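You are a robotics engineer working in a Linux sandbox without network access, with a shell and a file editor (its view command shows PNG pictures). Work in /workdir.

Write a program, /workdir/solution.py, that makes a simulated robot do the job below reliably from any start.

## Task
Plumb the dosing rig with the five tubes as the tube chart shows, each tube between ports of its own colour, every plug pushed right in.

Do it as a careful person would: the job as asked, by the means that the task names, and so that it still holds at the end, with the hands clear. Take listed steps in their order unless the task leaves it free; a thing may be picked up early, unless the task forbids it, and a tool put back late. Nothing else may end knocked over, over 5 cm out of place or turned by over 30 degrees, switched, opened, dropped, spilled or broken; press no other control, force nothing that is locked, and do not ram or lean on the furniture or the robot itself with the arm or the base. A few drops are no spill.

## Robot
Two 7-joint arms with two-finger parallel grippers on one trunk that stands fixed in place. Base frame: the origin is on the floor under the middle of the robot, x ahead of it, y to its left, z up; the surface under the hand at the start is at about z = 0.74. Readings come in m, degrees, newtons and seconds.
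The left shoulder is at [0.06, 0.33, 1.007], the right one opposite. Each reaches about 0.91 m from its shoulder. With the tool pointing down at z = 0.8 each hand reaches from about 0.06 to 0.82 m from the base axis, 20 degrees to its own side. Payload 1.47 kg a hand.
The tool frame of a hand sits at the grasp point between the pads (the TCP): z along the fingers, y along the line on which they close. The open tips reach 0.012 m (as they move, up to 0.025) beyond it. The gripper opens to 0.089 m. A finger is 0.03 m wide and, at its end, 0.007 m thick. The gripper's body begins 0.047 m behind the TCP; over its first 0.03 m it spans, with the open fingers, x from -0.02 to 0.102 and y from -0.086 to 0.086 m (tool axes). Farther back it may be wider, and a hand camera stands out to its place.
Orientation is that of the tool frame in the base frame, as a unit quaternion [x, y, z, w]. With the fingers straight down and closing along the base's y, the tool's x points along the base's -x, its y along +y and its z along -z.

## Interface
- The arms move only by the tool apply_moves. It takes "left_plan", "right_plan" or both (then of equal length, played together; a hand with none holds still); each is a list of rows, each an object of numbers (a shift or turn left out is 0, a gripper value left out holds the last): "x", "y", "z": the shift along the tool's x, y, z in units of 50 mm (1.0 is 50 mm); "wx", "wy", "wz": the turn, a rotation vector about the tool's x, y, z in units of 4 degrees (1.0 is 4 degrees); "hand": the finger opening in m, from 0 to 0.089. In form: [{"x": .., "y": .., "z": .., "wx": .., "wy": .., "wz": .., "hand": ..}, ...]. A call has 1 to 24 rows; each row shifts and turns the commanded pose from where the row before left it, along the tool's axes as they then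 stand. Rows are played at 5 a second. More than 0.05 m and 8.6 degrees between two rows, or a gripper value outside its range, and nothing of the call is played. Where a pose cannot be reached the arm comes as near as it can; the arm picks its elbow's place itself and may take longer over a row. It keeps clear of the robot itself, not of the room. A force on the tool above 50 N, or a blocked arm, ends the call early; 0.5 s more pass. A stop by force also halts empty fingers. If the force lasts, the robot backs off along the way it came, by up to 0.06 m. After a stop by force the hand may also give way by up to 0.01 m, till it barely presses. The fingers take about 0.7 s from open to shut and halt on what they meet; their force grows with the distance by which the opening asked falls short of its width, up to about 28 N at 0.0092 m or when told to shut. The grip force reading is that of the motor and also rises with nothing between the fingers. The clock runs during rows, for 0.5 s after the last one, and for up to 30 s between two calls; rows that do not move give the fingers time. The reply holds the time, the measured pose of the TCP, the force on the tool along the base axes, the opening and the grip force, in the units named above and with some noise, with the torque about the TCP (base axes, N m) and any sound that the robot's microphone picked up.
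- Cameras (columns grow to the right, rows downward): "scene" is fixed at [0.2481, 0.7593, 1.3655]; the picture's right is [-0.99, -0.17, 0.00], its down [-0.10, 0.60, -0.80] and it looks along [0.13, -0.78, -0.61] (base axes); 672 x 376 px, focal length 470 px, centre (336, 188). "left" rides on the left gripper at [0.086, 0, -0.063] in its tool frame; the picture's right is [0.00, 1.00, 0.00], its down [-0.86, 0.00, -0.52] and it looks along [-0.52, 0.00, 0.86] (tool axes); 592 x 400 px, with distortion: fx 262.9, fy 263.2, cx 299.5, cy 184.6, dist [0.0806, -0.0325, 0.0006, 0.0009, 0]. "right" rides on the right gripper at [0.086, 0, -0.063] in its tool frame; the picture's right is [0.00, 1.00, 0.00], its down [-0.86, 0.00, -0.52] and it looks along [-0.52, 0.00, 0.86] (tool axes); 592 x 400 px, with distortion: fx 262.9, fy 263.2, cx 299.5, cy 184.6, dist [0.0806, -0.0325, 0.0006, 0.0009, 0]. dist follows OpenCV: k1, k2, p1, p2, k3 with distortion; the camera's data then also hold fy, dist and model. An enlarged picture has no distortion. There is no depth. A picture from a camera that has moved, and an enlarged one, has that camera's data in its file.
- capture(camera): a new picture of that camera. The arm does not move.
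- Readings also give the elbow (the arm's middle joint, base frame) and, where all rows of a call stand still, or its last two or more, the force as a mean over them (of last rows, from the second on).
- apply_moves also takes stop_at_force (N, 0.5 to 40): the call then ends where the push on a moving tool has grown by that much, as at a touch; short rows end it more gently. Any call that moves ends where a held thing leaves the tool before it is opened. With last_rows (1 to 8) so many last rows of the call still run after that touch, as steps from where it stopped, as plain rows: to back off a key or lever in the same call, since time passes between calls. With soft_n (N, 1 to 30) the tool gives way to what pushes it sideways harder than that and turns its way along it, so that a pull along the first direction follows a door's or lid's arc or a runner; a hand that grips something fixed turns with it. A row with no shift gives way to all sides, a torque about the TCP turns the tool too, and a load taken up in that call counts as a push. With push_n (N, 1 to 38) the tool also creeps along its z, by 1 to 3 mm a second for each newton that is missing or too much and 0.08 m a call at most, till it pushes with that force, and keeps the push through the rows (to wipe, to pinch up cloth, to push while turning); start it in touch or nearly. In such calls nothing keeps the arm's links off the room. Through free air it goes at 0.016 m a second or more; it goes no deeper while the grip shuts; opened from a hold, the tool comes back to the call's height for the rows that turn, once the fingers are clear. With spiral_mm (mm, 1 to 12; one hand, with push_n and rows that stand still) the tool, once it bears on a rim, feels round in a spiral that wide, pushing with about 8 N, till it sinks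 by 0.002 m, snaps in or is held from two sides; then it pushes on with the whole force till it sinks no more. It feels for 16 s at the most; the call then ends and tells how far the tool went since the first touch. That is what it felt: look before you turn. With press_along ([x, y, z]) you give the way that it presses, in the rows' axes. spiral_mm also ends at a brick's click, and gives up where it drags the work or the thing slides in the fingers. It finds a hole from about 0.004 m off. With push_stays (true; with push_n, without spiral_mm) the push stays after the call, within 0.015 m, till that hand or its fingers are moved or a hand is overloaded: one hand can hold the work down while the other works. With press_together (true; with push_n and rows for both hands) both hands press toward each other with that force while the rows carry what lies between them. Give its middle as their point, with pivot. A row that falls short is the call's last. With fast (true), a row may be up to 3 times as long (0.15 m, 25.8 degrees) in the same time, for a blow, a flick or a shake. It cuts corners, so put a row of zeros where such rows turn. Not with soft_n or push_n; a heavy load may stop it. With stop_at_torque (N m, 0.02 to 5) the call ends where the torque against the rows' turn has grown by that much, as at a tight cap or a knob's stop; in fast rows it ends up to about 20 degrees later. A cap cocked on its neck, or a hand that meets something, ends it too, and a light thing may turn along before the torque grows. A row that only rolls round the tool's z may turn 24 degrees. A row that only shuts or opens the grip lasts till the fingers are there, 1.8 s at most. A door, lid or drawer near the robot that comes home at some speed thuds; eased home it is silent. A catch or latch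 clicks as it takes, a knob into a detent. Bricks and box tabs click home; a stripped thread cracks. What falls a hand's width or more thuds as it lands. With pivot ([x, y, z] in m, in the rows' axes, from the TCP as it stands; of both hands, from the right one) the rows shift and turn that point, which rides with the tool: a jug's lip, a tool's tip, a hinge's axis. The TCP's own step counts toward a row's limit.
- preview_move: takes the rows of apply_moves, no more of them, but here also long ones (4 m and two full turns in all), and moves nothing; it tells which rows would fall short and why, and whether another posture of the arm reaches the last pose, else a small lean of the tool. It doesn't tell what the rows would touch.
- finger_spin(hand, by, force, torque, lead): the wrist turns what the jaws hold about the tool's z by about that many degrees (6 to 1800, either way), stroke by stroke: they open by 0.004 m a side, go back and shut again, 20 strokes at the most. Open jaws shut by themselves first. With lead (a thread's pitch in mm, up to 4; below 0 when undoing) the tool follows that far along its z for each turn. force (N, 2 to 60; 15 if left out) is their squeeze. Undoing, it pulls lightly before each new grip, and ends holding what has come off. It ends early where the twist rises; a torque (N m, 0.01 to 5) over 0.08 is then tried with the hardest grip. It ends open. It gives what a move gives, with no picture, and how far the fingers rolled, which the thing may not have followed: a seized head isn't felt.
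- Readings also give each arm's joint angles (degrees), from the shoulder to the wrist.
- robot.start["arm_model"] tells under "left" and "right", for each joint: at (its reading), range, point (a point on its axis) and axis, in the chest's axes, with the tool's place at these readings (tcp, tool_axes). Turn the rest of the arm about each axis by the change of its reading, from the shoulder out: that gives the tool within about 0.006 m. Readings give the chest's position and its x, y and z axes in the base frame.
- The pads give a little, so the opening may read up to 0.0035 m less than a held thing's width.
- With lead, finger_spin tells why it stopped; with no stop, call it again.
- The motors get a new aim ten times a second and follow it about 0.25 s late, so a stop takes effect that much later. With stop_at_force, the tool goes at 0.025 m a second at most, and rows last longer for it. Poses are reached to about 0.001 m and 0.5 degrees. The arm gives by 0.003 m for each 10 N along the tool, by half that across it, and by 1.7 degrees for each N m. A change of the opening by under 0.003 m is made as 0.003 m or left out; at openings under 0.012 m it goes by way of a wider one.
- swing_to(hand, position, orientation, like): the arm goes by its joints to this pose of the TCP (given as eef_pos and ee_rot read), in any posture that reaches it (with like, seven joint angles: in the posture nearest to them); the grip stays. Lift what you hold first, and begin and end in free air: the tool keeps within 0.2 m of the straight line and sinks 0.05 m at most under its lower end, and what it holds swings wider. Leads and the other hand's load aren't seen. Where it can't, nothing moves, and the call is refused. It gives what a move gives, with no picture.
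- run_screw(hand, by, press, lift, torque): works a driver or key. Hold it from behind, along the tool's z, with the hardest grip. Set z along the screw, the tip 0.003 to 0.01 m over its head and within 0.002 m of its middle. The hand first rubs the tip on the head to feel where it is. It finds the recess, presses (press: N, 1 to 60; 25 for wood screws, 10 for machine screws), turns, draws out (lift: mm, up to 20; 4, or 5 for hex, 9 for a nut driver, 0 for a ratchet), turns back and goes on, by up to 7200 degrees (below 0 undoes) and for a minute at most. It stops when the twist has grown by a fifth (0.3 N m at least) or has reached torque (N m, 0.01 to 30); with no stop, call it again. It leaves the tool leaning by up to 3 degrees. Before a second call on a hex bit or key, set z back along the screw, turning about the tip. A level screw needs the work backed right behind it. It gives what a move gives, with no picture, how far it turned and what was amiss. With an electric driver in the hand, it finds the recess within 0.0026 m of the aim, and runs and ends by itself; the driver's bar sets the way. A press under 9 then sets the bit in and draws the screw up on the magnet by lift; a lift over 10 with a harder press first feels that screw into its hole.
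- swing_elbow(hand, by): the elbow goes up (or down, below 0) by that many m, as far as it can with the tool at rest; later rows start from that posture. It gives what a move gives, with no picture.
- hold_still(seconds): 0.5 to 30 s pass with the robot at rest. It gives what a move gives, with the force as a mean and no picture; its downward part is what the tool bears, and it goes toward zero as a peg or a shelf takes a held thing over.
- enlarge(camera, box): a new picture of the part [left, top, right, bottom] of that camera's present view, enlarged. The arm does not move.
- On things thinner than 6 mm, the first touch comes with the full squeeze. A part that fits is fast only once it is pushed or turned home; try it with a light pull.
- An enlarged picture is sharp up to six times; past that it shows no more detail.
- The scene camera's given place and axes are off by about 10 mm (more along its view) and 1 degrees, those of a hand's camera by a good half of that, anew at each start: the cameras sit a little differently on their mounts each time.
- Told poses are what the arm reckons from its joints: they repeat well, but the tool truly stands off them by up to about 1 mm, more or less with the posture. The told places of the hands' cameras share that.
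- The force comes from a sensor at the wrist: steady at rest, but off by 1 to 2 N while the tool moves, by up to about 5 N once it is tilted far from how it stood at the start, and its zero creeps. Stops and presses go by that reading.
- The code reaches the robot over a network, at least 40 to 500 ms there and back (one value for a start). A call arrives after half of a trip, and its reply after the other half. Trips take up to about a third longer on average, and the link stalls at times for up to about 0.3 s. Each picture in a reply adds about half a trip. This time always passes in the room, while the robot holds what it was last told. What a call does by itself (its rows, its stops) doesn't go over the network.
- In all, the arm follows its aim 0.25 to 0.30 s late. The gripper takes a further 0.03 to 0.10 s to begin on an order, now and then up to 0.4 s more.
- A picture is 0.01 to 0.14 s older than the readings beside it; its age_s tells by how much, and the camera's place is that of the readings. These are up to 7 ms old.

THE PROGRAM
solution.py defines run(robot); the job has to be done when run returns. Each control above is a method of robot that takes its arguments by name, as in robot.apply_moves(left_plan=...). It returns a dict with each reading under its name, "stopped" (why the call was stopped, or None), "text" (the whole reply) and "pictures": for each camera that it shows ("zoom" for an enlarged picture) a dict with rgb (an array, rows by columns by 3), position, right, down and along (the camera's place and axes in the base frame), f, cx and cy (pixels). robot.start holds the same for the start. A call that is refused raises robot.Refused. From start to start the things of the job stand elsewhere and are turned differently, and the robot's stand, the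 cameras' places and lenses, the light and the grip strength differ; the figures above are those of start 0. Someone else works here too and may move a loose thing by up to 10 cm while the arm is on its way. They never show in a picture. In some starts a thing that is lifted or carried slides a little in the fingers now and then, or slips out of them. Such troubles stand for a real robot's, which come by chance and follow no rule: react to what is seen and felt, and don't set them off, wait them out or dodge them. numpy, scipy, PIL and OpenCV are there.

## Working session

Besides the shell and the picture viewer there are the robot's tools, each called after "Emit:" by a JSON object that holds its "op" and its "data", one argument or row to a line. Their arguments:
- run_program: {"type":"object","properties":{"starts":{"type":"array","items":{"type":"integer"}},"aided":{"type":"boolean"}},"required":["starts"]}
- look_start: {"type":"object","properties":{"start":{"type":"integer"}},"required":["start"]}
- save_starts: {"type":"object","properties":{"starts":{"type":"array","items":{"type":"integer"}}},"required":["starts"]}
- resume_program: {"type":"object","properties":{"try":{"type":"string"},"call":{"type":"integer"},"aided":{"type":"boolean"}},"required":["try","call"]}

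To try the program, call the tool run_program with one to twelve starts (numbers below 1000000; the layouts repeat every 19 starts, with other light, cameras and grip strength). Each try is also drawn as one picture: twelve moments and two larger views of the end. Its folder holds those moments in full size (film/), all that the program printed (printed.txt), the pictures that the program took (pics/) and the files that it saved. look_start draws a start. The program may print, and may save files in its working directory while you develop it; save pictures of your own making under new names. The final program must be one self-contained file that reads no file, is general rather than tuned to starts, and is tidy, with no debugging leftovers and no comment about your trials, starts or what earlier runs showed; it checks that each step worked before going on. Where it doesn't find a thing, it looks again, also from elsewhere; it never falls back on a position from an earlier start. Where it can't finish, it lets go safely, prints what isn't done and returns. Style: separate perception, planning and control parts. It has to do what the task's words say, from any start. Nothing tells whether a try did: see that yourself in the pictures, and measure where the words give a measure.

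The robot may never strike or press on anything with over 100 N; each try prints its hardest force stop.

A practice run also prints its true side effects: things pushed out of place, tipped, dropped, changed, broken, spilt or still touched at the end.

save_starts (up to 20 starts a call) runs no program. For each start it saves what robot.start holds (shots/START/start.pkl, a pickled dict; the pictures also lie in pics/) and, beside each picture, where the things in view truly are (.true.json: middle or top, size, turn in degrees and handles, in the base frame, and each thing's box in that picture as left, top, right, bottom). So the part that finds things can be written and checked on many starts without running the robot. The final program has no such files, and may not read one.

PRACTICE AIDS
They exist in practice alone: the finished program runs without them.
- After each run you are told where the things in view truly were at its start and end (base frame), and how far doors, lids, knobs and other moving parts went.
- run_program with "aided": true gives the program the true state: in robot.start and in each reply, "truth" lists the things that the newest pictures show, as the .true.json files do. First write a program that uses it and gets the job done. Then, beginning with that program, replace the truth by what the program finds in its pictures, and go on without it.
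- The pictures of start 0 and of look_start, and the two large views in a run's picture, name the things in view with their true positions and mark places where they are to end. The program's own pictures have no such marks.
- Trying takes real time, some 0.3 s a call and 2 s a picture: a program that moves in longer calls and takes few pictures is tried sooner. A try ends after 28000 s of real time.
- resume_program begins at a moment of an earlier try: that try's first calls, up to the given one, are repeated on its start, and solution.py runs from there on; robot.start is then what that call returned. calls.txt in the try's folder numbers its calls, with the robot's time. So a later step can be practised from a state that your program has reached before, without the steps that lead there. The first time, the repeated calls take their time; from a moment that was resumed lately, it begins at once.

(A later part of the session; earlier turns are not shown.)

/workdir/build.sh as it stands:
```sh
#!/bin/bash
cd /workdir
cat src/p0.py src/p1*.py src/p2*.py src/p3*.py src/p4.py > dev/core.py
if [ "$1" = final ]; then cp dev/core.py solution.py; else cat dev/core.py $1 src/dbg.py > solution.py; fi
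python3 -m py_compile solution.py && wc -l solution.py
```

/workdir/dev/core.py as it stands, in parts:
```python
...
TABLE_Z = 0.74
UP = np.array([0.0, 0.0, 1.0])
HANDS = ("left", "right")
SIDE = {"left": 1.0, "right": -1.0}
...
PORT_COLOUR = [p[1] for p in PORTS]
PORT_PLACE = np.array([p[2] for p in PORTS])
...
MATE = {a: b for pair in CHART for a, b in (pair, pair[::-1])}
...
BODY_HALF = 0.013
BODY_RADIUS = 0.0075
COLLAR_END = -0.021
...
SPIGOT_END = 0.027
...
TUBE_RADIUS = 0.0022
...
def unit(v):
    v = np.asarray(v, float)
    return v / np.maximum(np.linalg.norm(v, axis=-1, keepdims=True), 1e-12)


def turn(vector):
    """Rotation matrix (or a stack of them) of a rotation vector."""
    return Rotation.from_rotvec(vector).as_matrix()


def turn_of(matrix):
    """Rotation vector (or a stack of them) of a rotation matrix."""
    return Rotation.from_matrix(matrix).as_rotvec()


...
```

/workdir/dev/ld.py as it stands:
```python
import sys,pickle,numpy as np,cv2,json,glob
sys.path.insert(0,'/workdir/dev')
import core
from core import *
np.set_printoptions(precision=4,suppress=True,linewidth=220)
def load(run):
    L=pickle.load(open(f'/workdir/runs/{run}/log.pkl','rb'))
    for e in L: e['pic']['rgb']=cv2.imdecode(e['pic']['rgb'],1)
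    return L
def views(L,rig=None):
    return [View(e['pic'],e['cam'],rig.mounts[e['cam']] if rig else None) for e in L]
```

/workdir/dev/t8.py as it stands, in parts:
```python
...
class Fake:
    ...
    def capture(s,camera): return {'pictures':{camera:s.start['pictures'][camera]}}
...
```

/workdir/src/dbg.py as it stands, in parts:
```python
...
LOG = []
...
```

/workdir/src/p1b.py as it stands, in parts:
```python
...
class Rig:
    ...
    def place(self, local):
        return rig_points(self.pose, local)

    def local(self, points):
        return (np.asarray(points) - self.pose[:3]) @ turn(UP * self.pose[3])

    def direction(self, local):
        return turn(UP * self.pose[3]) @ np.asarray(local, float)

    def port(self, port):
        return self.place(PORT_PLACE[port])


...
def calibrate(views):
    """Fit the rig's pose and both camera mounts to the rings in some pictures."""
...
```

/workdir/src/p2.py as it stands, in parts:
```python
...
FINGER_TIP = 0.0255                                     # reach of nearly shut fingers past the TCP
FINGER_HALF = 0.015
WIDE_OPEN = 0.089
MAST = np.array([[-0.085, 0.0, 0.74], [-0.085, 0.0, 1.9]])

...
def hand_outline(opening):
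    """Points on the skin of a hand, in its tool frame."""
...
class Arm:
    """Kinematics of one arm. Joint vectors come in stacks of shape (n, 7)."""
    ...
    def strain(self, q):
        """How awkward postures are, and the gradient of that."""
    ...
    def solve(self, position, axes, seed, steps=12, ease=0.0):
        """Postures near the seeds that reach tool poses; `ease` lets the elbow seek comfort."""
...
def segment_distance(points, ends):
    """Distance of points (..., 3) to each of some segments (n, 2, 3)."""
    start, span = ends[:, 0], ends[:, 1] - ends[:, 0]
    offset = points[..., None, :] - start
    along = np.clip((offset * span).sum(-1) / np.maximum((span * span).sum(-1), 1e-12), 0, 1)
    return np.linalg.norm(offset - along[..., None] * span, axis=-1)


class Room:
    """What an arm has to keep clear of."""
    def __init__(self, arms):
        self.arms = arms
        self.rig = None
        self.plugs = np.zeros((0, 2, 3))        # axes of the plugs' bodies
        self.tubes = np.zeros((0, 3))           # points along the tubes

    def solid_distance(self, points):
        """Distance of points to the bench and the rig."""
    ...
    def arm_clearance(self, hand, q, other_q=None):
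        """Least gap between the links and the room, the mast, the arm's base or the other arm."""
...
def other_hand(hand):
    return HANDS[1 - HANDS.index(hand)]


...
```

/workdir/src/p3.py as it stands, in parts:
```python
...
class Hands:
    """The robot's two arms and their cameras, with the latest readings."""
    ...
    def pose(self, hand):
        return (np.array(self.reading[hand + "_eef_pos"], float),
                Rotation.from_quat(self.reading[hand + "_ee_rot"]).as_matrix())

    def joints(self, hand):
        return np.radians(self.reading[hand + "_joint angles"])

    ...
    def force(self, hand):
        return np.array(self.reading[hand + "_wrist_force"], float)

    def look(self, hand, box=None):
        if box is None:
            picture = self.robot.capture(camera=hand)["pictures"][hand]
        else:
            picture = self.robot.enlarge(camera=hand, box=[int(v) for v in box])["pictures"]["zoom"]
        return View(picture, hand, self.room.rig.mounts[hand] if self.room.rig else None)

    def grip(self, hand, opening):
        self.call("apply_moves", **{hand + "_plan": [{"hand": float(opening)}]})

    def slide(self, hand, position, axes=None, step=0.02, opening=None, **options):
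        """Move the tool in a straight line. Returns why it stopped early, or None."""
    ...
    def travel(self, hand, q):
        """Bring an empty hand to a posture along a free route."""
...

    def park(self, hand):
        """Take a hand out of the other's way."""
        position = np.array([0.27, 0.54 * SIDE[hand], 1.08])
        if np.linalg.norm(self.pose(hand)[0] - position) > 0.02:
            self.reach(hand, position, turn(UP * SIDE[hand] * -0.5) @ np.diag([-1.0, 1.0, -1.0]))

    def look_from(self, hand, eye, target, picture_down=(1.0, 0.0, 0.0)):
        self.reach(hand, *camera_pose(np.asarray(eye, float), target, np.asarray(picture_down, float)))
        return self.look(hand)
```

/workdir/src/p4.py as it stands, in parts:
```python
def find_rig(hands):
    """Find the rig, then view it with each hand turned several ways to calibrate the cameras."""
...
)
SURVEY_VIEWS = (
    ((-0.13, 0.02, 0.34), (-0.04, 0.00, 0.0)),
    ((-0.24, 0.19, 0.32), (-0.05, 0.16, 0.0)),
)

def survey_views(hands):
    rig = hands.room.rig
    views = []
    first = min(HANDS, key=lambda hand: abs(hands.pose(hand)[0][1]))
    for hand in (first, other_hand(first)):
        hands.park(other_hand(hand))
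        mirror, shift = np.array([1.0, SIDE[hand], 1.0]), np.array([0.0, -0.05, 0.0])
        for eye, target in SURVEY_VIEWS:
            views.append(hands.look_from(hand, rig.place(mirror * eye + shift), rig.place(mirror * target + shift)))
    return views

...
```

```bash
cd /workdir; cat dev/t8.py; python3 - <<'E'
import pickle,numpy as np
s=pickle.load(open('shots/0/start.pkl','rb'))
print(s['arm_model']['left']['range'])
L=pickle.load(open('runs/008_start14/log.pkl','rb'))
for t in L[8]['truth']: print(t)
E
```

```text
import pickle,sys,time; sys.path.insert(0,'dev')
from core import *
np.set_printoptions(precision=3,suppress=True,linewidth=200)
class Fake:
    class Refused(Exception): pass
    def __init__(s,st): s.start=st; s.r=dict(st)
    def swing_to(s,hand,position,like,orientation):
        s.r=dict(s.r); s.r[hand+'_eef_pos']=position; s.r[hand+'_ee_rot']=orientation; s.r[hand+'_joint angles']=like; print('   ',hand,np.round(position,3),np.round(like)); return s.r
    def capture(s,camera): return {'pictures':{camera:s.start['pictures'][camera]}}
if __name__=='__main__':
  for i in (6,9,12):
    st=pickle.load(open(f'shots/{i}/start.pkl','rb')); t=time.time()
    h=Hands(Fake(st)); find_rig(h); print(i,h.room.rig.pose); survey_views(h); print(time.time()-t)
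[[-175.0, 175.0], [-116.0, 118.0], [-175.0, 175.0], [-3.0, 181.0], [-175.0, 175.0], [-95.0, 178.0], [-175.0, 175.0]]
{'name': 'green tube', 'centre': [0.282, 0.049, 0.743], 'corners': [[0.271, -0.086, 0.747], [0.271, -0.086, 0.747], [0.295, 0.183, 0.747], [0.295, 0.183, 0.747]], 'top_z': 0.747}
{'name': 'green tube plug', 'centre': [0.297, 0.205, 0.747], 'size': [0.015, 0.015, 0.048], 'yaw': 174.0, 'tilt': 90, 'foot_top_z': [0.739, 0.756]}
{'name': 'green tube plug', 'centre': [0.27, -0.108, 0.747], 'size': [0.015, 0.015, 0.048], 'yaw': -4.0, 'tilt': 90, 'foot_top_z': [0.739, 0.756]}
{'name': 'blue tube', 'centre': [0.272, -0.07, 0.75], 'corners': [[0.262, -0.202, 0.747], [0.262, -0.202, 0.747], [0.317, 0.054, 0.747], [0.317, 0.054, 0.747]], 'top_z': 0.757}
{'name': 'blue tube plug', 'centre': [0.33, 0.072, 0.747], 'size': [0.015, 0.015, 0.048], 'yaw': -35.0, 'tilt': 90, 'foot_top_z': [0.739, 0.756]}
{'name': 'blue tube plug', 'centre': [0.265, -0.224, 0.747], 'size': [0.015, 0.015, 0.048], 'yaw': -170.0, 'tilt': 90, 'foot_top_z': [0.739, 0.756]}
{'name': 'green tube', 'centre': [0.377, 0.099, 0.743], 'corners': [[0.361, -0.035, 0.747], [0.361, -0.035, 0.747], [0.394, 0.233, 0.747], [0.394, 0.233, 0.747]], 'top_z': 0.747}
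{'name': 'green tube plug', 'centre': [0.397, 0.255, 0.747], 'size': [0.015, 0.015, 0.048], 'yaw': 172.0, 'tilt': 90, 'foot_top_z': [0.739, 0.756]}
{'name': 'green tube plug', 'centre': [0.359, -0.057, 0.747], 'size': [0.015, 0.015, 0.048], 'yaw': -6.0, 'tilt': 90, 'foot_top_z': [0.739, 0.756]}
{'name': 'blue tube', 'centre': [0.282, 0.004, 0.747], 'corners': [[0.214, -0.106, 0.729], [0.214, -0.106, 0.729], [0.33, 0.129, 0.748], [0.33, 0.129, 0.748]], 'top_z': 0.752}
{'name': 'blue tube plug', 'centre': [0.336, 0.15, 0.748], 'size': [0.015, 0.015, 0.048], 'yaw': -21.0, 'tilt': 89, 'foot_top_z': [0.739, 0.756]}
{'name': 'blue tube plug', 'centre': [0.202, -0.12, 0.717], 'size': [0.015, 0.015, 0.048], 'yaw': -142.0, 'tilt': 57, 'foot_top_z': [0.697, 0.737]}
{'name': 'yellow tube', 'centre': [0.446, 0.084, 0.743], 'corners': [[0.441, 0.219, 0.747], [0.452, -0.051, 0.747], [0.452, -0.051, 0.747], [0.441, 0.219, 0.747]], 'top_z': 0.747}
{'name': 'yellow tube plug', 'centre': [0.44, 0.241, 0.747], 'size': [0.015, 0.015, 0.048], 'yaw': 175.0, 'tilt': 90, 'foot_top_z': [0.74, 0.755]}
{'name': 'yellow tube plug', 'centre': [0.453, -0.073, 0.747], 'size': [0.015, 0.015, 0.048], 'yaw': 6.0, 'tilt': 90, 'foot_top_z': [0.74, 0.755]}
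{'name': 'tube chart', 'centre': [0.748, 0.034, 0.873], 'size': [0.42, 0.193, 0.265], 'yaw': -101.0, 'tilt': 0, 'foot_top_z': [0.74, 1.005]}
```

```bash
cd /workdir; cat > src/p1c.py <<'E'


# ---------------------------------------------------------------------------- plugs and tubes

@dataclass(eq=False)
class Plug:
    """A plug: the middle of its body, and its axis toward the spigot."""
    colour: str
    centre: np.ndarray
    axis: np.ndarray
    port: int = None                # the port it stands in
    partner: "Plug" = None          # the plug at the tube's other end
    tube: np.ndarray = None         # points along the tube, from this end
    burden: int = 0                 # how many other tubes lie on that tube

    def at(self, along):
        return self.centre + np.multiply.outer(along, self.axis)
E
cat > src/p2b.py <<'E'


# ---------------------------------------------------------------------------- grips

NOSE_GAP = 0.0035               # how far the body's front face stands out past the fingers
STAGE_FRONT = 0.045             # a carry ends this far in front of the port ...
STAGE_HEIGHT = 0.020            # ... with the spigot's tip this far above it
APPROACH = 0.055                # length of the straight approach to a grip
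LIFT = 0.025


def frame(axis, side):
    """Axes with the first along `axis` and the second toward `side`."""
    side = unit(side - np.dot(side, axis) * axis)
    return np.array([axis, side, np.cross(axis, side)]).T


def intended_hold(colour, slant, depth):
    """A plug in the tool frame, `slant` off the fingers, whose tips reach `depth` past its axis."""
    axis = np.array([-np.sin(slant), 0.0, np.cos(slant)])
    side = np.array([-np.cos(slant), 0.0, -np.sin(slant)])
    along = np.array([-FINGER_HALF, 0.0, FINGER_TIP]) @ axis - (BODY_HALF - NOSE_GAP)
    aside = np.array([FINGER_HALF, 0.0, FINGER_TIP]) @ side + depth
    return Plug(colour, along * axis + aside * side, axis)


def tool_pose(hold, centre, plug_frame):
    """The tool pose at which a held plug has some place and frame (axis, side of the hand)."""
    axes = plug_frame @ frame(hold.axis, -UP).T
    return centre - axes @ hold.centre, axes


@dataclass
class Grip:
    """A way to take a loose plug."""
    hold: Plug
    plug_frame: np.ndarray
    opening: float
    position: np.ndarray
    axes: np.ndarray
    cost: float


def plan_grips(room, plug, slant):
    """The ways to grip a plug without meeting anything else, best first."""
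    level = np.hypot(*plug.axis[:2]) > 0.3
    upper = frame(plug.axis, UP if level else room.rig.direction((-1.0, 0.0, 0.0)))
    bodies = np.array([other.at([COLLAR_END + 0.004, SPIGOT_END - 0.006])
                       for other in room.plugs if other is not plug] + [MAST])
    tubes = room.tubes
    if plug.tube is not None:
        tubes = tubes[np.linalg.norm(tubes[:, None] - plug.tube[:12], axis=-1).min(1) > 1e-6]
    tubes = tubes[np.linalg.norm(tubes - plug.centre, axis=1) < 0.2]
    grips = []
    for roll, depth, opening in itertools.product(np.radians([0, -15, 15, -30, 30, -50, 50, -75, 75]),
                                                  (0.010, 0.0062), (0.036, 0.026)):
        hold = intended_hold(plug.colour, slant, depth)
        plug_frame = turn(plug.axis * roll) @ upper
        position, axes = tool_pose(hold, plug.centre, plug_frame)
        skin = position + hand_outline(opening) @ axes.T
        solid = room.solid_distance(skin)
        if solid.min() < (-0.002 if roll == 0 and depth < 0.007 else 0.002):
            continue
        shut = position + hand_outline((opening + 0.015) / 2)[:80] @ axes.T
        swept = np.vstack([skin, shut] + [skin - back * axes[:, 2] for back in (0.02, 0.04)])
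        cost = 0.6 * abs(roll) + 0.3 * (depth < 0.007) + 0.5 * (opening < 0.03)
        cost += 300 * max(0.0, 0.008 - solid[skin[:, 2] > TABLE_Z + 0.012].min())
        cost += min(8.0, 800 * max(0.0, 0.004 + BODY_RADIUS - segment_distance(swept, bodies).min()))
        if len(tubes):
            gaps = np.linalg.norm(swept[:, None] - tubes, axis=-1).min(0) - TUBE_RADIUS
            weights = np.where(np.linalg.norm(tubes - plug.centre, axis=1) < 0.04, 900, 250)
            cost += (weights * np.clip(0.005 - gaps, 0, None)).max()
        grips.append(Grip(hold, plug_frame, opening, position, axes, cost))
    return sorted(grips, key=lambda grip: grip.cost)


# ---------------------------------------------------------------------------- carries

def carry_path(room, plug, plug_frame, port, front, count=9):
    """Places and frames of a plug from just above the bench to in front of a port."""
    rig = room.rig
    start = plug.centre + LIFT * UP
    end = rig.port(port) + (SPIGOT_END + STAGE_HEIGHT) * UP + STAGE_FRONT * front
    leave = rig.local(start + 0.05 * UP)
    leave[0] = min(leave[0], -0.10)
    guides = np.array([start, rig.place(leave), end + 0.07 * front + 0.03 * UP, end])
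    spin = turn_of(frame(-UP, front) @ plug_frame.T)
    share = np.linspace(0, 1, count)[:, None]
    weights = np.c_[(1 - share) ** 3, 3 * share * (1 - share) ** 2, 3 * share ** 2 * (1 - share), share ** 3]
    return weights @ guides, turn(share * spin) @ plug_frame


def landing_cost(room, plug, port):
    """How badly placed the tube's other plug is likely to be once this one is in a port."""
    rig = room.rig
    start, end = rig.local(plug.centre)[:2], PORT_PLACE[port, :2]
    other = rig.local(plug.partner.centre if plug.partner else plug.at(-0.31))[:2]
    corner = np.array([min(start[0], -0.10) / 2 - 0.06, end[1]])
    pushed = 0.0
    for share in np.linspace(0.1, 1, 10):
        held = (1 - share) ** 2 * start + 2 * share * (1 - share) * corner + share ** 2 * end
        span = np.linalg.norm(other - held)
        allowed = np.clip(span, 0.29 - 0.14 * share, 0.32 - 0.12 * share)
        pushed += max(0.0, allowed - span)
        other = held + (other - held) * allowed / max(span, 1e-6)
    away = unit(other - end)
    toward_mate = np.sign(PORT_PLACE[MATE[port], 1] - end[1])
    swing = np.arccos(np.clip(away[1] * toward_mate, -1, 1))
    return (12 * pushed + 1.5 * max(0.0, swing - 0.7) + 3 * max(0.0, 0.5 - abs(away[1]))
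            + 40 * max(0.0, other[0] + 0.07) + 30 * max(0.0, abs(other[1] + 0.05) - 0.38))


@dataclass
class Transfer:
    """How one plug gets from the bench into its port."""
    hand: str
    plug: Plug
    port: int
    grip: Grip
    front: np.ndarray               # level direction from the port toward the hand
    above: np.ndarray               # posture from which the grip is approached
    carry: np.ndarray               # postures from the lift to the front of the port
    cost: float


def plan_transfer(room, hand, plug, port, grip, other_q):
    """The best way for a hand to bring a gripped plug to a port, or None.

    Postures at the port are followed backward to the grip, so the arm needs no flip on the way.
    """
    arm, rig, hold = room.arms[hand], room.rig, grip.hold
    seat = rig.port(port) + BODY_HALF * UP
    azimuths = np.radians([0, -12, 12, -24, 24])
    fronts = np.array([rig.direction((-np.cos(a), np.sin(a), 0.0)) for a in azimuths])
    paths = []
    for front in fronts:
        places, frames = carry_path(room, plug, grip.plug_frame, port, front)
        path = [tool_pose(hold, seat, frames[-1])]
        path += [tool_pose(hold, *pose) for pose in zip(places[::-1], frames[::-1])]
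        paths.append(path + [(grip.position, grip.axes), (grip.position - APPROACH * grip.axes[:, 2], grip.axes)])
    positions, axes = (np.array([[pose[part] for pose in path] for path in paths]) for part in (0, 1))

    which = np.repeat(np.arange(len(fronts)), len(LEVEL_SEEDS))
    q, good = arm.solve(positions[which, 0], axes[which, 0], np.tile(LEVEL_SEEDS, (len(fronts), 1)), 30, 0.3)
    postures, cost = [], 1.2 * np.abs(azimuths[which])
    for step in range(positions.shape[1]):
        before = q
        q, reached = arm.solve(positions[which, step], axes[which, step], q, 7, 0.15)
        gap = room.arm_clearance(hand, q, other_q)
        good &= reached & (gap > 0.004) & (np.abs(q - before).max(1) < 0.9)
        weight = 0.5 if step in (0, positions.shape[1] - 2) else 0.08
        cost += weight * (arm.strain(q)[0] + 100 * np.clip(0.025 - gap, 0, None))
        postures.append(q)

    skin = positions[:, :-2, None] + hand_outline(0.015) @ axes[:, :-2].transpose(0, 1, 3, 2)
    solid = room.solid_distance(skin)
    solid[:, 0, :80] += 0.003
    good &= (solid.min((1, 2)) > 0.002)[which]
    others = [other.at([COLLAR_END, SPIGOT_END - 0.006]) for other in room.plugs
              if other is not plug and (other is not plug.partner or other.port is not None)]
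    if others:
        gaps = segment_distance(skin, np.array(others)).min((1, 2, 3)) - BODY_RADIUS
        cost += np.minimum(3.0, 250 * np.clip(0.006 - gaps, 0, None))[which]
    if not good.any():
        return None
    best = int(np.argmin(np.where(good, cost, np.inf)))
    postures = np.array(postures)[:, best]
    return Transfer(hand, plug, port, grip, fronts[which[best]], postures[-1], postures[-3:0:-1],
                    float(cost[best]) + grip.cost)


LEVEL_SEEDS = np.radians([(j1, 25, j3, 125, side * j5, j6, j7 * side) for j1, j3 in ((60, 0), (-10, 0), (30, 50), (30, -50))
                          for side in (1, -1) for j5, j6, j7 in ((-110, 65, 150), (-110, 65, -150), (40, -50, 30), (40, -50, -30))])
E
python3 - <<'E'
import re
s=open('/workdir/src/p2.py').read()
s=s.replace("self.plugs = np.zeros((0, 2, 3))        # axes of the plugs' bodies","self.plugs = []")
open('/workdir/src/p2.py','w').write(s)
E
cat > dev/aid.py <<'E'

def truth_plugs(truth, rig):
    plugs=[]; cur=None; tubes=[]
    ends=[(t['name'].split()[0],np.array(c),k) for k,t in enumerate(truth) if t['name'].endswith(' tube') for c in {tuple(c) for c in t['corners']}]
    by={}
    for t in truth:
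        if t['name'].endswith('tube plug'):
            c=np.array(t['centre']); col=t['name'].split()[0]
            es=[e for e in ends if e[0]==col]
            if not es: continue
            e=min(es,key=lambda e:abs(np.linalg.norm(e[1]-c)-0.022))
            a=unit(c-e[1])
            if t['tilt']>=88:
                y=np.radians(t['yaw']); 
                opts=[np.array([np.cos(y+k*np.pi/2),np.sin(y+k*np.pi/2),0]) for k in range(4)]
                b=max(opts,key=lambda o:o@a)
                if b@a>0.99: a=b
            p=Plug(col,c,a); plugs.append(p); by.setdefault(e[2],[]).append(p)
            for k in range(10):
                if np.linalg.norm(rig.port(k)+UP*BODY_HALF-c)<0.008: p.port=k
    for ps in by.values():
        if len(ps)==2:
            ps[0].partner,ps[1].partner=ps[1],ps[0]
            a,b=ps[0].at(COLLAR_END),ps[1].at(COLLAR_END); s=np.linspace(0,1,46)[:,None]
            k=0.09 if np.linalg.norm(a-b)>0.24 else 0.16
            g=np.array([a,a-k*ps[0].axis,b-k*ps[1].axis,b]); w=np.c_[(1-s)**3,3*s*(1-s)**2,3*s**2*(1-s),s**3]
            ps[0].tube=w@g; ps[1].tube=ps[0].tube[::-1]; tubes.append(ps[0].tube)
    return plugs,(np.vstack(tubes) if tubes else np.zeros((0,3)))
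E
./build.sh; cat > dev/t10.py <<'E'
from ld import *
import time
exec(open('/workdir/dev/aid.py').read())
for run in ['008_start0','008_start9','008_start14']:
    L=load(run); V=views(L); rig=calibrate(V)
    st=pickle.load(open(f"/workdir/shots/{run.split('start')[1]}/start.pkl",'rb'))
    room=Room({h:Arm(st,h) for h in HANDS}); room.rig=rig
    tr=max([e['truth'] for e in L],key=lambda t:sum('tube' in x['name'] for x in t))
    room.plugs,room.tubes=truth_plugs(tr,rig)
    park={'right':np.radians([-10,-40,-24,129,-15,88,123]),'left':np.radians([-27,-37,-13,130,-7,86,114])}
    print(run,len(room.plugs))
    for p in room.plugs:
        ports=[k for k in range(10) if PORT_COLOUR[k]==p.colour]
        lc={k:round(landing_cost(room,p,k),1) for k in ports}
        k=min(lc,key=lc.get)
        t=time.time(); g=plan_grips(room,p,np.radians(80 if k in (6,7,8) else 84))
        print(p.colour,rig.local(p.centre),p.axis.round(1),lc,'grips',[round(x.cost,1) for x in g][:4],'%.2fs'%(time.time()-t))
        if not g: continue
        for h in HANDS:
            t=time.time(); T=plan_transfer(room,h,p,k,g[0],park[other_hand(h)])
            if T: print('     ',h,k,'cost %.1f'%(T.cost-g[0].cost),T.front.round(1),np.degrees(T.above).round(),np.degrees(T.carry[-1]).round(),'%.2fs'%(time.time()-t))
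E
cd dev; python3 t10.py
```

```text
938 solution.py
008_start0 10
green [-0.1858  0.1296  0.0072] [0.1 1.  0. ] {0: np.float64(0.0), 2: np.float64(2.4), 4: np.float64(0.4), 6: np.float64(2.9)} grips [np.float64(0.3), np.float64(0.8)] 0.05s
green [-0.2283 -0.1812  0.0082] [-0.1 -1.  -0. ] {0: np.float64(4.8), 2: np.float64(1.3), 4: np.float64(2.7), 6: np.float64(0.1)} grips [np.float64(5.7), np.float64(6.3)] 0.05s
      left 6 cost 0.9 [-1.  -0.2  0. ] [ 57.   6.   6. 139.   7.  30. 139.] [  22.   48.   54.  126. -113.  109.  150.] 0.21s
      right 6 cost 1.1 [-1. -0.  0.] [-42.  55. 100. 147. -59.  73.  19.] [  -5.   49.   66.  148. -135.  109.  146.] 0.22s
blue [-0.2234 -0.0073  0.0072] [-0.  1.  0.] {1: 0.0, 3: np.float64(2.6), 5: np.float64(0.1), 7: np.float64(2.4)} grips [np.float64(4.7), np.float64(5.6)] 0.06s
      left 1 cost 2.4 [-0.9 -0.4  0. ] [-42.  64. 100. 147. -66.  80.  16.] [ -29.   64.   75.  162. -133.  138.  147.] 0.22s
      right 1 cost 0.9 [-1.  -0.2  0. ] [ 76.   7. -13. 137.   8.  31. 144.] [  56.   42.   22.  109. -119.   80.  146.] 0.22s
blue [-0.2109 -0.3213  0.0072] [ 0. -1.  0.] {1: np.float64(5.0), 3: np.float64(2.8), 5: np.float64(3.0), 7: np.float64(0.6)} grips [np.float64(0.3), np.float64(0.8)] 0.04s
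      left 7 cost 0.6 [-1.  -0.2  0. ] [ 86.  26. -19. 112.  20.  35. 146.] [  46.   40.   30.  116. -101.   94.  151.] 0.21s
green [-0.1426  0.1654  0.0072] [0. 1. 0.] {0: 0.0, 2: np.float64(2.7), 4: np.float64(0.5), 6: np.float64(3.7)} grips [np.float64(0.3), np.float64(0.8)] 0.04s
      left 0 cost 2.5 [-1.   0.2  0. ] [-31.  17.  62. 135. 151. -44. 141.] [-128.   64.   69.  173.  133.   38.  130.] 0.20s
green [-0.1471 -0.1486  0.0072] [ 0. -1.  0.] {0: np.float64(4.8), 2: np.float64(0.8), 4: np.float64(2.7), 6: 0.0} grips [np.float64(0.3), np.float64(0.8)] 0.05s
      left 6 cost 0.9 [-0.9 -0.4  0. ] [ 59.   7.  -6. 138.  14.  28. 131.] [ 79.  39.  -8. 111. -76.  80. 149.] 0.21s
      right 6 cost 0.7 [-1. -0.  0.] [-26.  28.  79. 133. -40.  58. -11.] [  -5.   49.   66.  148. -135.  109.  146.] 0.21s
blue [-0.1313  0.0253  0.0072] [0.1 1.  0. ] {1: 0.0, 3: np.float64(2.8), 5: 0.0, 7: np.float64(2.9)} grips [np.float64(4.8), np.float64(5.3)] 0.05s
      left 1 cost 2.3 [-0.9 -0.4  0. ] [-52.  44.  95. 143. -56.  63. -15.] [ -29.   64.   75.  162. -133.  138.  147.] 0.21s
      right 1 cost 0.8 [-1.  -0.2  0. ] [ 69.  18. -13. 121.  11.  36. 145.] [  56.   42.   22.  109. -119.   80.  146.] 0.21s
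blue [-0.1458 -0.2886  0.0072] [ 0.1 -1.   0. ] {1: np.float64(5.5), 3: np.float64(1.8), 5: np.float64(3.6), 7: np.float64(0.0)} grips [np.float64(0.3), np.float64(0.8)] 0.04s
      left 7 cost 0.6 [-1.  -0.2  0. ] [ 69.  25.  -9. 112.  14.  35. 144.] [  46.   40.   30.  116. -101.   94.  151.] 0.21s
      right 7 cost 1.3 [-1. -0.  0.] [-66.  53. 102. 150. -62.  74. -12.] [ -13.   48.   68.  155. -139.  109.  147.] 0.22s
yellow [-0.0942  0.2331  0.0072] [0.1 1.  0. ] {8: np.float64(4.1), 9: np.float64(10.5)} grips [np.float64(0.3), np.float64(0.8)] 0.04s
      left 8 cost 1.2 [-0.9 -0.4  0. ] [ 64. -21. -57. 155. -40.  45. -54.] [ 65.  51.  14.  91. -84.  95. 143.] 0.23s
yellow [-0.0768 -0.081   0.0072] [ 0.1 -1.   0. ] {8: np.float64(3.3), 9: np.float64(0.2)} grips [np.float64(1.3), np.float64(1.5)] 0.08s
      left 9 cost 0.4 [-1. -0.  0.] [ 50.   8.  -9. 135.  10.  33. 131.] [  68.   41.   10.  103. -101.   82.  143.] 0.37s
      right 9 cost 1.4 [-0.9  0.4  0. ] [-10.  38.  65. 115. -45.  61. -19.] [ -23.   62.   79.  157. -127.  137.  147.] 0.41s
008_start9 10
green [-0.2392  0.0875  0.0078] [-0.1  1.   0. ] {0: 0.0, 2: np.float64(2.7), 4: np.float64(0.0), 6: np.float64(3.3)} grips [np.float64(0.3), np.float64(0.8)] 0.04s
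      left 0 cost 1.3 [-1.   0.2  0. ] [ -1.  28.  40. 115. 151. -51. 150.] [-85.  49.  67. 149. 151.  52. 146.] 0.21s
      right 0 cost 0.4 [-1.  -0.2  0. ] [ 46.  31.  11. 101.  -3.  44. 143.] [  56.   61.    8.   70. -119.   60.  134.] 0.21s
green [-0.1677 -0.2164  0.0078] [ 0.3 -0.9  0. ] {0: np.float64(4.4), 2: np.float64(2.3), 4: np.float64(2.4), 6: np.float64(0.4)} grips [np.float64(1.0), np.float64(5.0)] 0.05s
      left 6 cost 0.4 [-1.  0.  0.] [ 57.  27. -11. 109.  15.  36. 146.] [  16.   41.   35.  121. -134.   78.  147.] 0.21s
blue [-0.176  -0.0244  0.0128] [0.4 0.9 0. ] {1: 0.0, 3: np.float64(2.7), 5: 0.0, 7: np.float64(2.6)} grips [np.float64(3.4), np.float64(3.9), np.float64(6.0), np.float64(6.5)] 0.10s
      left 1 cost 1.1 [-0.9  0.4  0. ] [ 17.  44.  35.  87. 146. -62. 129.] [-79.  54.  68. 143. 145.  44. 146.] 0.30s
      right 1 cost 0.2 [-1.  0.  0.] [ 64.  23. -21. 115.  17.  39. 147.] [  59.   57.    5.   77. -109.   68.  135.] 0.35s
blue [-0.1815 -0.3254  0.0078] [ 0.3 -1.   0. ] {1: np.float64(5.4), 3: np.float64(2.6), 5: np.float64(3.6), 7: np.float64(0.7)} grips [np.float64(0.3), np.float64(0.8)] 0.05s
      left 7 cost 0.3 [-1.  0.  0.] [ 72.  42. -23.  87.  26.  46. 147.] [  27.   42.   28.  114. -129.   75.  147.] 0.29s
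      right 7 cost 1.8 [-1.  -0.2  0. ] [  68.   41.  -62.  110. -147.  -52.   63.] [ -11.   33.   42.  138. -162.   70.  155.] 0.31s
green [-0.2004  0.1796  0.0078] [-0.1  1.   0. ] {0: 0.0, 2: np.float64(2.6), 4: np.float64(0.8), 6: np.float64(4.2)} grips [np.float64(0.3), np.float64(0.8)] 0.08s
      left 0 cost 1.1 [-1.   0.2  0. ] [-19.  30.  44. 114. 147. -52. 142.] [-85.  49.  67. 149. 151.  52. 146.] 0.33s
      right 0 cost 0.4 [-1.  -0.2  0. ] [ 47.  53.  17.  65. -11.  59. 144.] [  56.   61.    8.   70. -119.   60.  134.] 0.48s
green [-0.1529 -0.1304  0.0078] [ 0.1 -1.   0. ] {0: np.float64(3.8), 2: np.float64(0.8), 4: np.float64(2.4), 6: np.float64(0.1)} grips [np.float64(5.8), np.float64(6.3)] 0.09s
      left 6 cost 0.3 [-1.  0.  0.] [ 19.  21.  20. 119.   0.  34. 135.] [  16.   41.   35.  121. -134.   78.  147.] 0.32s
blue [-0.1281  0.0167  0.0078] [0.1 1.  0. ] {1: 0.0, 3: np.float64(2.9), 5: 0.0, 7: np.float64(3.0)} grips [np.float64(0.8), np.float64(1.8)] 0.05s
      left 1 cost 1.1 [-0.9  0.4  0. ] [ 13.  50.  34.  76. 146. -67. 136.] [-80.  54.  69. 144. 144.  44. 146.] 0.22s
      right 1 cost 0.1 [-1.  0.  0.] [ 33.  34.  12.  96.  -4.  46. 141.] [  59.   57.    5.   78. -109.   69.  135.] 0.33s
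blue [-0.1336 -0.2973  0.0078] [ 0.1 -1.   0. ] {1: np.float64(5.4), 3: np.float64(1.9), 5: np.float64(3.6), 7: np.float64(0.1)} grips [np.float64(0.3), np.float64(0.8)] 0.08s
      left 7 cost 0.1 [-1.  0.  0.] [ 40.  43.  11.  82.  -2.  47. 144.] [  27.   42.   28.  114. -129.   75.  147.] 0.33s
yellow [-0.0694  0.2048  0.0078] [0.2 1.  0. ] {8: np.float64(2.9), 9: np.float64(6.3)} grips [np.float64(3.3), np.float64(3.6)] 0.07s
      left 8 cost 0.3 [-1.  0.  0.] [  39.   54.  -52.   80. -146.  -63.   66.] [  39.   44.   18.  106. -122.   71.  146.] 0.38s
yellow [-0.0869 -0.1093  0.0078] [ 0. -1.  0.] {8: np.float64(3.7), 9: np.float64(0.4)} grips [np.float64(0.4), np.float64(0.8)] 0.06s
      left 9 cost 0.1 [-1.  0.  0.] [ 16.  31.  19. 103.  -6.  44. 128.] [  57.   49.    6.   88. -111.   69.  139.] 0.28s
      right 9 cost 0.7 [-1.   0.2  0. ] [  9.  39.  34.  93. -30.  61. -37.] [ -27.   32.   59.  146. -143.   88.  149.] 0.39s
008_start14 10
green [-0.2286  0.2112  0.0069] [0.1 1.  0. ] {0: np.float64(0.2), 2: np.float64(2.1), 4: np.float64(1.6), 6: np.float64(3.7)} grips [np.float64(0.3), np.float64(0.8)] 0.06s
      left 0 cost 2.6 [-0.9 -0.4  0. ] [-72.  73. 106. 158. -70.  86. -10.] [ -25.   57.   72.  153. -132.  126.  146.] 0.30s
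      right 0 cost 0.7 [-1.  -0.2  0. ] [ 88.  28. -25. 109.  20.  41. 147.] [  46.   41.   24.  111. -126.   78.  146.] 0.28s
green [-0.2579 -0.1016  0.0069] [-0.1 -1.   0. ] {0: np.float64(3.7), 2: np.float64(0.7), 4: np.float64(2.4), 6: np.float64(0.2)} grips [np.float64(4.2), np.float64(4.6)] 0.05s
      left 6 cost 0.4 [-1. -0.  0.] [ 64.   9.  -2. 136.  12.  28. 138.] [  42.   42.   28.  113. -116.   84.  147.] 0.25s
      right 6 cost 1.4 [-1. -0.  0.] [-45.  49.  99. 146. -56.  71.   9.] [ -26.   38.   64.  158. -148.   95.  150.] 0.26s
blue [-0.1966  0.0779  0.0069] [0.6 0.8 0. ] {1: np.float64(0.2), 3: np.float64(2.3), 5: np.float64(0.6), 7: np.float64(3.0)} grips [np.float64(5.3), np.float64(6.1)] 0.06s
      left 1 cost 1.3 [-1.  -0.2  0. ] [-44.  32.  93. 142. -50.  54. -40.] [ -18.   50.   70.  152. -134.  116.  146.] 0.26s
      right 1 cost 1.1 [-1.   0.2  0. ] [127.  32. -73. 130.  47.  43. 148.] [ 60.  45.  14. 100. -99.  89. 143.] 0.25s
blue [-0.2637 -0.2176  0.0069] [ 0.2 -1.   0. ] {1: np.float64(4.8), 3: np.float64(1.5), 5: np.float64(2.9), 7: np.float64(0.1)} grips [np.float64(0.3), np.float64(0.8)] 0.05s
      left 7 cost 0.4 [-1. -0.  0.] [102.  29. -36. 112.  31.  37. 148.] [  56.   44.   15.  104. -109.   77.  145.] 0.26s
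green [-0.1283  0.2604  0.0069] [0.1 1.  0. ] {0: 0.0, 2: np.float64(2.9), 4: np.float64(1.6), 6: np.float64(4.3)} grips [np.float64(0.3), np.float64(0.8)] 0.05s
      left 0 cost 1.8 [-1.  -0.2  0. ] [-82.  41.  99. 148. -57.  59. -38.] [ -36.   44.   72.  163. -142.  111.  148.] 0.27s
      right 0 cost 0.2 [-1. -0.  0.] [ 72.  44. -18.  81.  18.  52. 147.] [  65.   46.    8.   97. -105.   78.  143.] 0.24s
green [-0.1685 -0.0513  0.0069] [-0.1 -1.   0. ] {0: np.float64(5.2), 2: 0.0, 4: np.float64(2.9), 6: 0.0} grips [np.float64(0.3), np.float64(0.8)] 0.06s
      left 2 cost 0.9 [-0.9 -0.4  0. ] [ 39.  12.  11. 130.   3.  34. 131.] [  27.   40.   40.  125. -102.  105.  154.] 0.21s
      right 2 cost 0.3 [-1. -0.  0.] [ 30.   7.  15. 135.  -8.  44. -33.] [  18.   44.   50.  130. -128.  100.  147.] 0.22s
blue [-0.19    0.1559  0.0079] [0.4 0.9 0. ] {1: np.float64(0.5), 3: np.float64(2.3), 5: np.float64(2.3), 7: np.float64(3.2)} grips [np.float64(0.3), np.float64(0.8)] 0.05s
      left 1 cost 1.5 [-1. -0.  0.] [-63.  45. 102. 149. -59.  63. -29.] [ -29.   38.   69.  161. -147.  101.  149.] 0.29s
      right 1 cost 0.6 [-1. -0.  0.] [102.  29. -45. 116.  32.  42. 149.] [  42.   40.   30.  115. -117.   89.  147.] 0.21s
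blue [-0.326  -0.1131 -0.0231] [-0.5 -0.6 -0.5] {1: np.float64(4.6), 3: np.float64(0.7), 5: np.float64(2.5), 7: np.float64(0.1)} grips [] 0.03s
yellow [-0.0854  0.2461  0.0069] [0.1 1.  0. ] {8: np.float64(4.2), 9: np.float64(10.3)} grips [np.float64(1.0), np.float64(1.5)] 0.04s
      left 8 cost 0.9 [-0.9  0.4  0. ] [  66.   42.  -62.  109. -147.  -54.   75.] [  30.   42.   33.  117. -144.   70.  147.] 0.21s
yellow [-0.0747 -0.068   0.0069] [ 0.1 -1.   0. ] {8: np.float64(3.5), 9: np.float64(0.4)} grips [np.float64(1.8), np.float64(2.0)] 0.06s
      left 9 cost 0.4 [-1. -0.  0.] [ 40.  23.   4. 113.   4.  39. 137.] [ 70.  60.   5.  70. -99.  77. 129.] 0.24s
      right 9 cost 1.5 [-0.9 -0.4  0. ] [ 17.  47.  36.  83. 146. -65. 145.] [-116.   65.   79.  158.  128.   26.  146.] 0.28s
```

```bash
cd /workdir; python3 - <<'E'
s=open('src/p3.py').read()
old=s[s.index('    def park(self, hand):'):s.index('    def look_from')]
new='''    def park(self, hand):
        """Fold an arm away to its own side, out of the other's way."""
        self.travel(hand, np.r_[PARKED[:6], self.joints(hand)[6]])

'''
s=s.replace(old,new)
open('src/p3.py','w').write(s)
s=open('src/p2.py').read()
s=s.replace("MAST = np","PARKED = np.radians([-80, -35, 0, 130, 0, 85, 0])\nMAST = np")
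open('src/p2.py','w').write(s)
s=open('src/p4.py').read()
i=s.index('SURVEY_VIEWS = (')
s=s[:i]+'''SURVEY_VIEWS = (
    ((-0.06, 0.17, 0.36), (-0.09, 0.15, 0.0)),
    ((-0.21, 0.10, 0.34), (-0.12, 0.08, 0.0)),
    ((-0.21, -0.14, 0.34), (-0.12, -0.13, 0.0)),
    ((-0.06, -0.10, 0.36), (-0.09, -0.10, 0.0)),
)


def survey_views(hands, hand):
    rig = hands.room.rig
    hands.park(other_hand(hand))
    mirror, shift = np.array([1.0, SIDE[hand], 1.0]), np.array([0.0, -0.04, 0.0])
    return [hands.look_from(hand, rig.place(mirror * eye + shift), rig.place(mirror * target + shift))
            for eye, target in SURVEY_VIEWS]
'''
open('src/p4.py','w').write(s)
E
cat > dev/e1.py <<'E'

def get_truth(hands):
    seen={}
    tr=max([e['truth'] for e in LOG[-4:]],key=lambda t:sum('tube' in x['name'] for x in t))
    return truth_plugs(tr,hands.room.rig)

def pick_truth(hands,T):
    hand,grip=T.hand,T.grip
    hands.park(other_hand(hand))
    hands.grip(hand,grip.opening)
    hands.travel(hand,T.above)
    hands.look(hand); hands.look(hand,(225,135,375,235))
    z=grip.axes[:,2]
    hands.slide(hand,grip.position-0.008*z,grip.axes)
    st=hands.slide(hand,grip.position+0.003*z,step=0.003,stop_at_force=3)
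    p,R=hands.pose(hand); print('touch',st,(p-grip.position)@z,hands.force(hand))
    if st: hands.slide(hand,p+0.001*UP)
    hands.grip(hand,0.005)
    print('opening',hands.opening(hand))
    hands.look(hand,(250,200,350,300))
    hands.slide(hand,hands.pose(hand)[0]+LIFT*UP)
    hands.look(hand,(250,200,350,300))
    for q in T.carry[2::2]: hands.swing(hand,q)
    hands.look(hand); hands.look(hand,(250,200,350,300)); hands.robot.capture(camera='scene')

def run(robot):
    hands=Hands(robot); room=hands.room
    find_rig(hands); rig=room.rig; print(repr(rig))
    survey_views(hands,'right')
    room.plugs,room.tubes=get_truth(hands)
    p=min([p for p in room.plugs if p.colour=='yellow'],key=lambda p:p.centre[1])
    g=plan_grips(room,p,np.radians(84))[0]
    T=plan_transfer(room,'left',p,9,g,PARKED)
    print(g.hold,T.front)
    pick_truth(hands,T)
E
cat dev/aid.py dev/e1.py > dev/x.py; ./build.sh dev/x.py
```

```text
993 solution.py
```

Emit:
{"op": "run_program", "data": {
  "starts": [0],
  "aided": true
}}

```text
start 0: the program crashed; ended at 50 s after 25 calls; force stops 0; side effects: none; picture: runs/009_start0/film.png
truly, at the start (base frame, m): green tube middle [0.272, 0.068, 0.744]; green tube plug middle [0.291, 0.224, 0.747], turned -7.0 degrees; green tube plug middle [0.25, -0.087, 0.748], turned -175.0 degrees; blue tube middle [0.26, -0.07, 0.743]; blue tube plug middle [0.254, 0.087, 0.747], turned 173.0 degrees; blue tube plug middle [0.268, -0.227, 0.747], turned 22.0 degrees; green tube middle [0.332, 0.103, 0.743]; green tube plug middle [0.334, 0.26, 0.747], turned 178.0 degrees; green tube plug middle [0.331, -0.054, 0.747], turned 1.0 degrees; blue tube middle [0.339, -0.037, 0.743]; blue tube plug middle [0.346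, 0.12, 0.747], turned 173.0 degrees; blue tube plug middle [0.333, -0.194, 0.747], turned 4.0 degrees; yellow tube middle [0.391, 0.171, 0.743]; yellow tube plug middle [0.382, 0.328, 0.747], turned 177.0 degrees; yellow tube plug middle [0.401, 0.014, 0.747], turned 8.0 degrees; purple carpet specimen middle [0.36, 0.525, 0.745], turned -92.0 degrees
truly, at the end (base frame, m): green tube middle [0.272, 0.068, 0.744]; green tube plug middle [0.291, 0.224, 0.747], turned -7.0 degrees; green tube plug middle [0.25, -0.087, 0.748], turned -175.0 degrees; blue tube middle [0.26, -0.07, 0.743]; blue tube plug middle [0.254, 0.087, 0.747], turned 173.0 degrees; blue tube plug middle [0.268, -0.227, 0.747], turned 22.0 degrees; green tube middle [0.332, 0.103, 0.743]; green tube plug middle [0.334, 0.26, 0.747], turned 178.0 degrees; green tube plug middle [0.331, -0.054, 0.747], turned 1.0 degrees; blue tube middle [0.339, -0.037, 0.743]; blue tube plug middle [0.346, 0.12, 0.747], turned 173.0 degrees; blue tube plug middle [0.333, -0.194, 0.747], turned 4.0 degrees; yellow tube middle [0.391, 0.171, 0.743]; yellow tube plug middle [0.382, 0.328, 0.747], turned 177.0 degrees; yellow tube plug middle [0.401, 0.014, 0.747], turned 8.0 degrees; hold-down frame middle [0.263, 0.54, 0.744], turned -89.0 degrees
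Rig(pose=array([0.4774, 0.0954, 0.7397, 0.0055]), mounts={'left': array([-0.0042,  0.0012, -0.0012,  0.0071,  0.0003, -0.0002]), 'right': array([-0.0091, -0.0065,  0.0105, -0.0025, -0.0041, -0.0171])})
calls 25 wall 33 cpu 3
Traceback (most recent call last):
  File "solution.py", line 990, in run
    try: _run(SPY)
         ~~~~^^^^^
  File "solution.py", line 953, in run
    survey_views(hands,'right')
    ~~~~~~~~~~~~^^^^^^^^^^^^^^^
  File "solution.py", line 895, in survey_views
    return [hands.look_from(hand, rig.place(mirror * eye + shift), rig.place(mirror * target + shift))
            ~~~~~~~~~~~~~~~^^^^^^^^^^^^^^^^^^^^^^^^^^^^^^^^^^^^^^^^^^^^^^^^^^^^^^^^^^^^^^^^^^^^^^^^^^^
  File "solution.py", line 846, in look_from
    self.reach(hand, *camera_pose(np.asarray(eye, float), target, np.asarray(picture_down, float)))
    ~~~~~~~~~~^^^^^^^^^^^^^^^^^^^^^^^^^^^^^^^^^^^^^^^^^^^^^^^^^^^^^^^^^^^^^^^^^^^^^^^^^^^^^^^^^^^^^
  File "solution.py", line 838, in reach
    raise Setback(f"the {hand} hand cannot reach {np.round(position, 3)}")
<run_path>.Setback: the right hand cannot reach [0.45  0.155 0.998]
```

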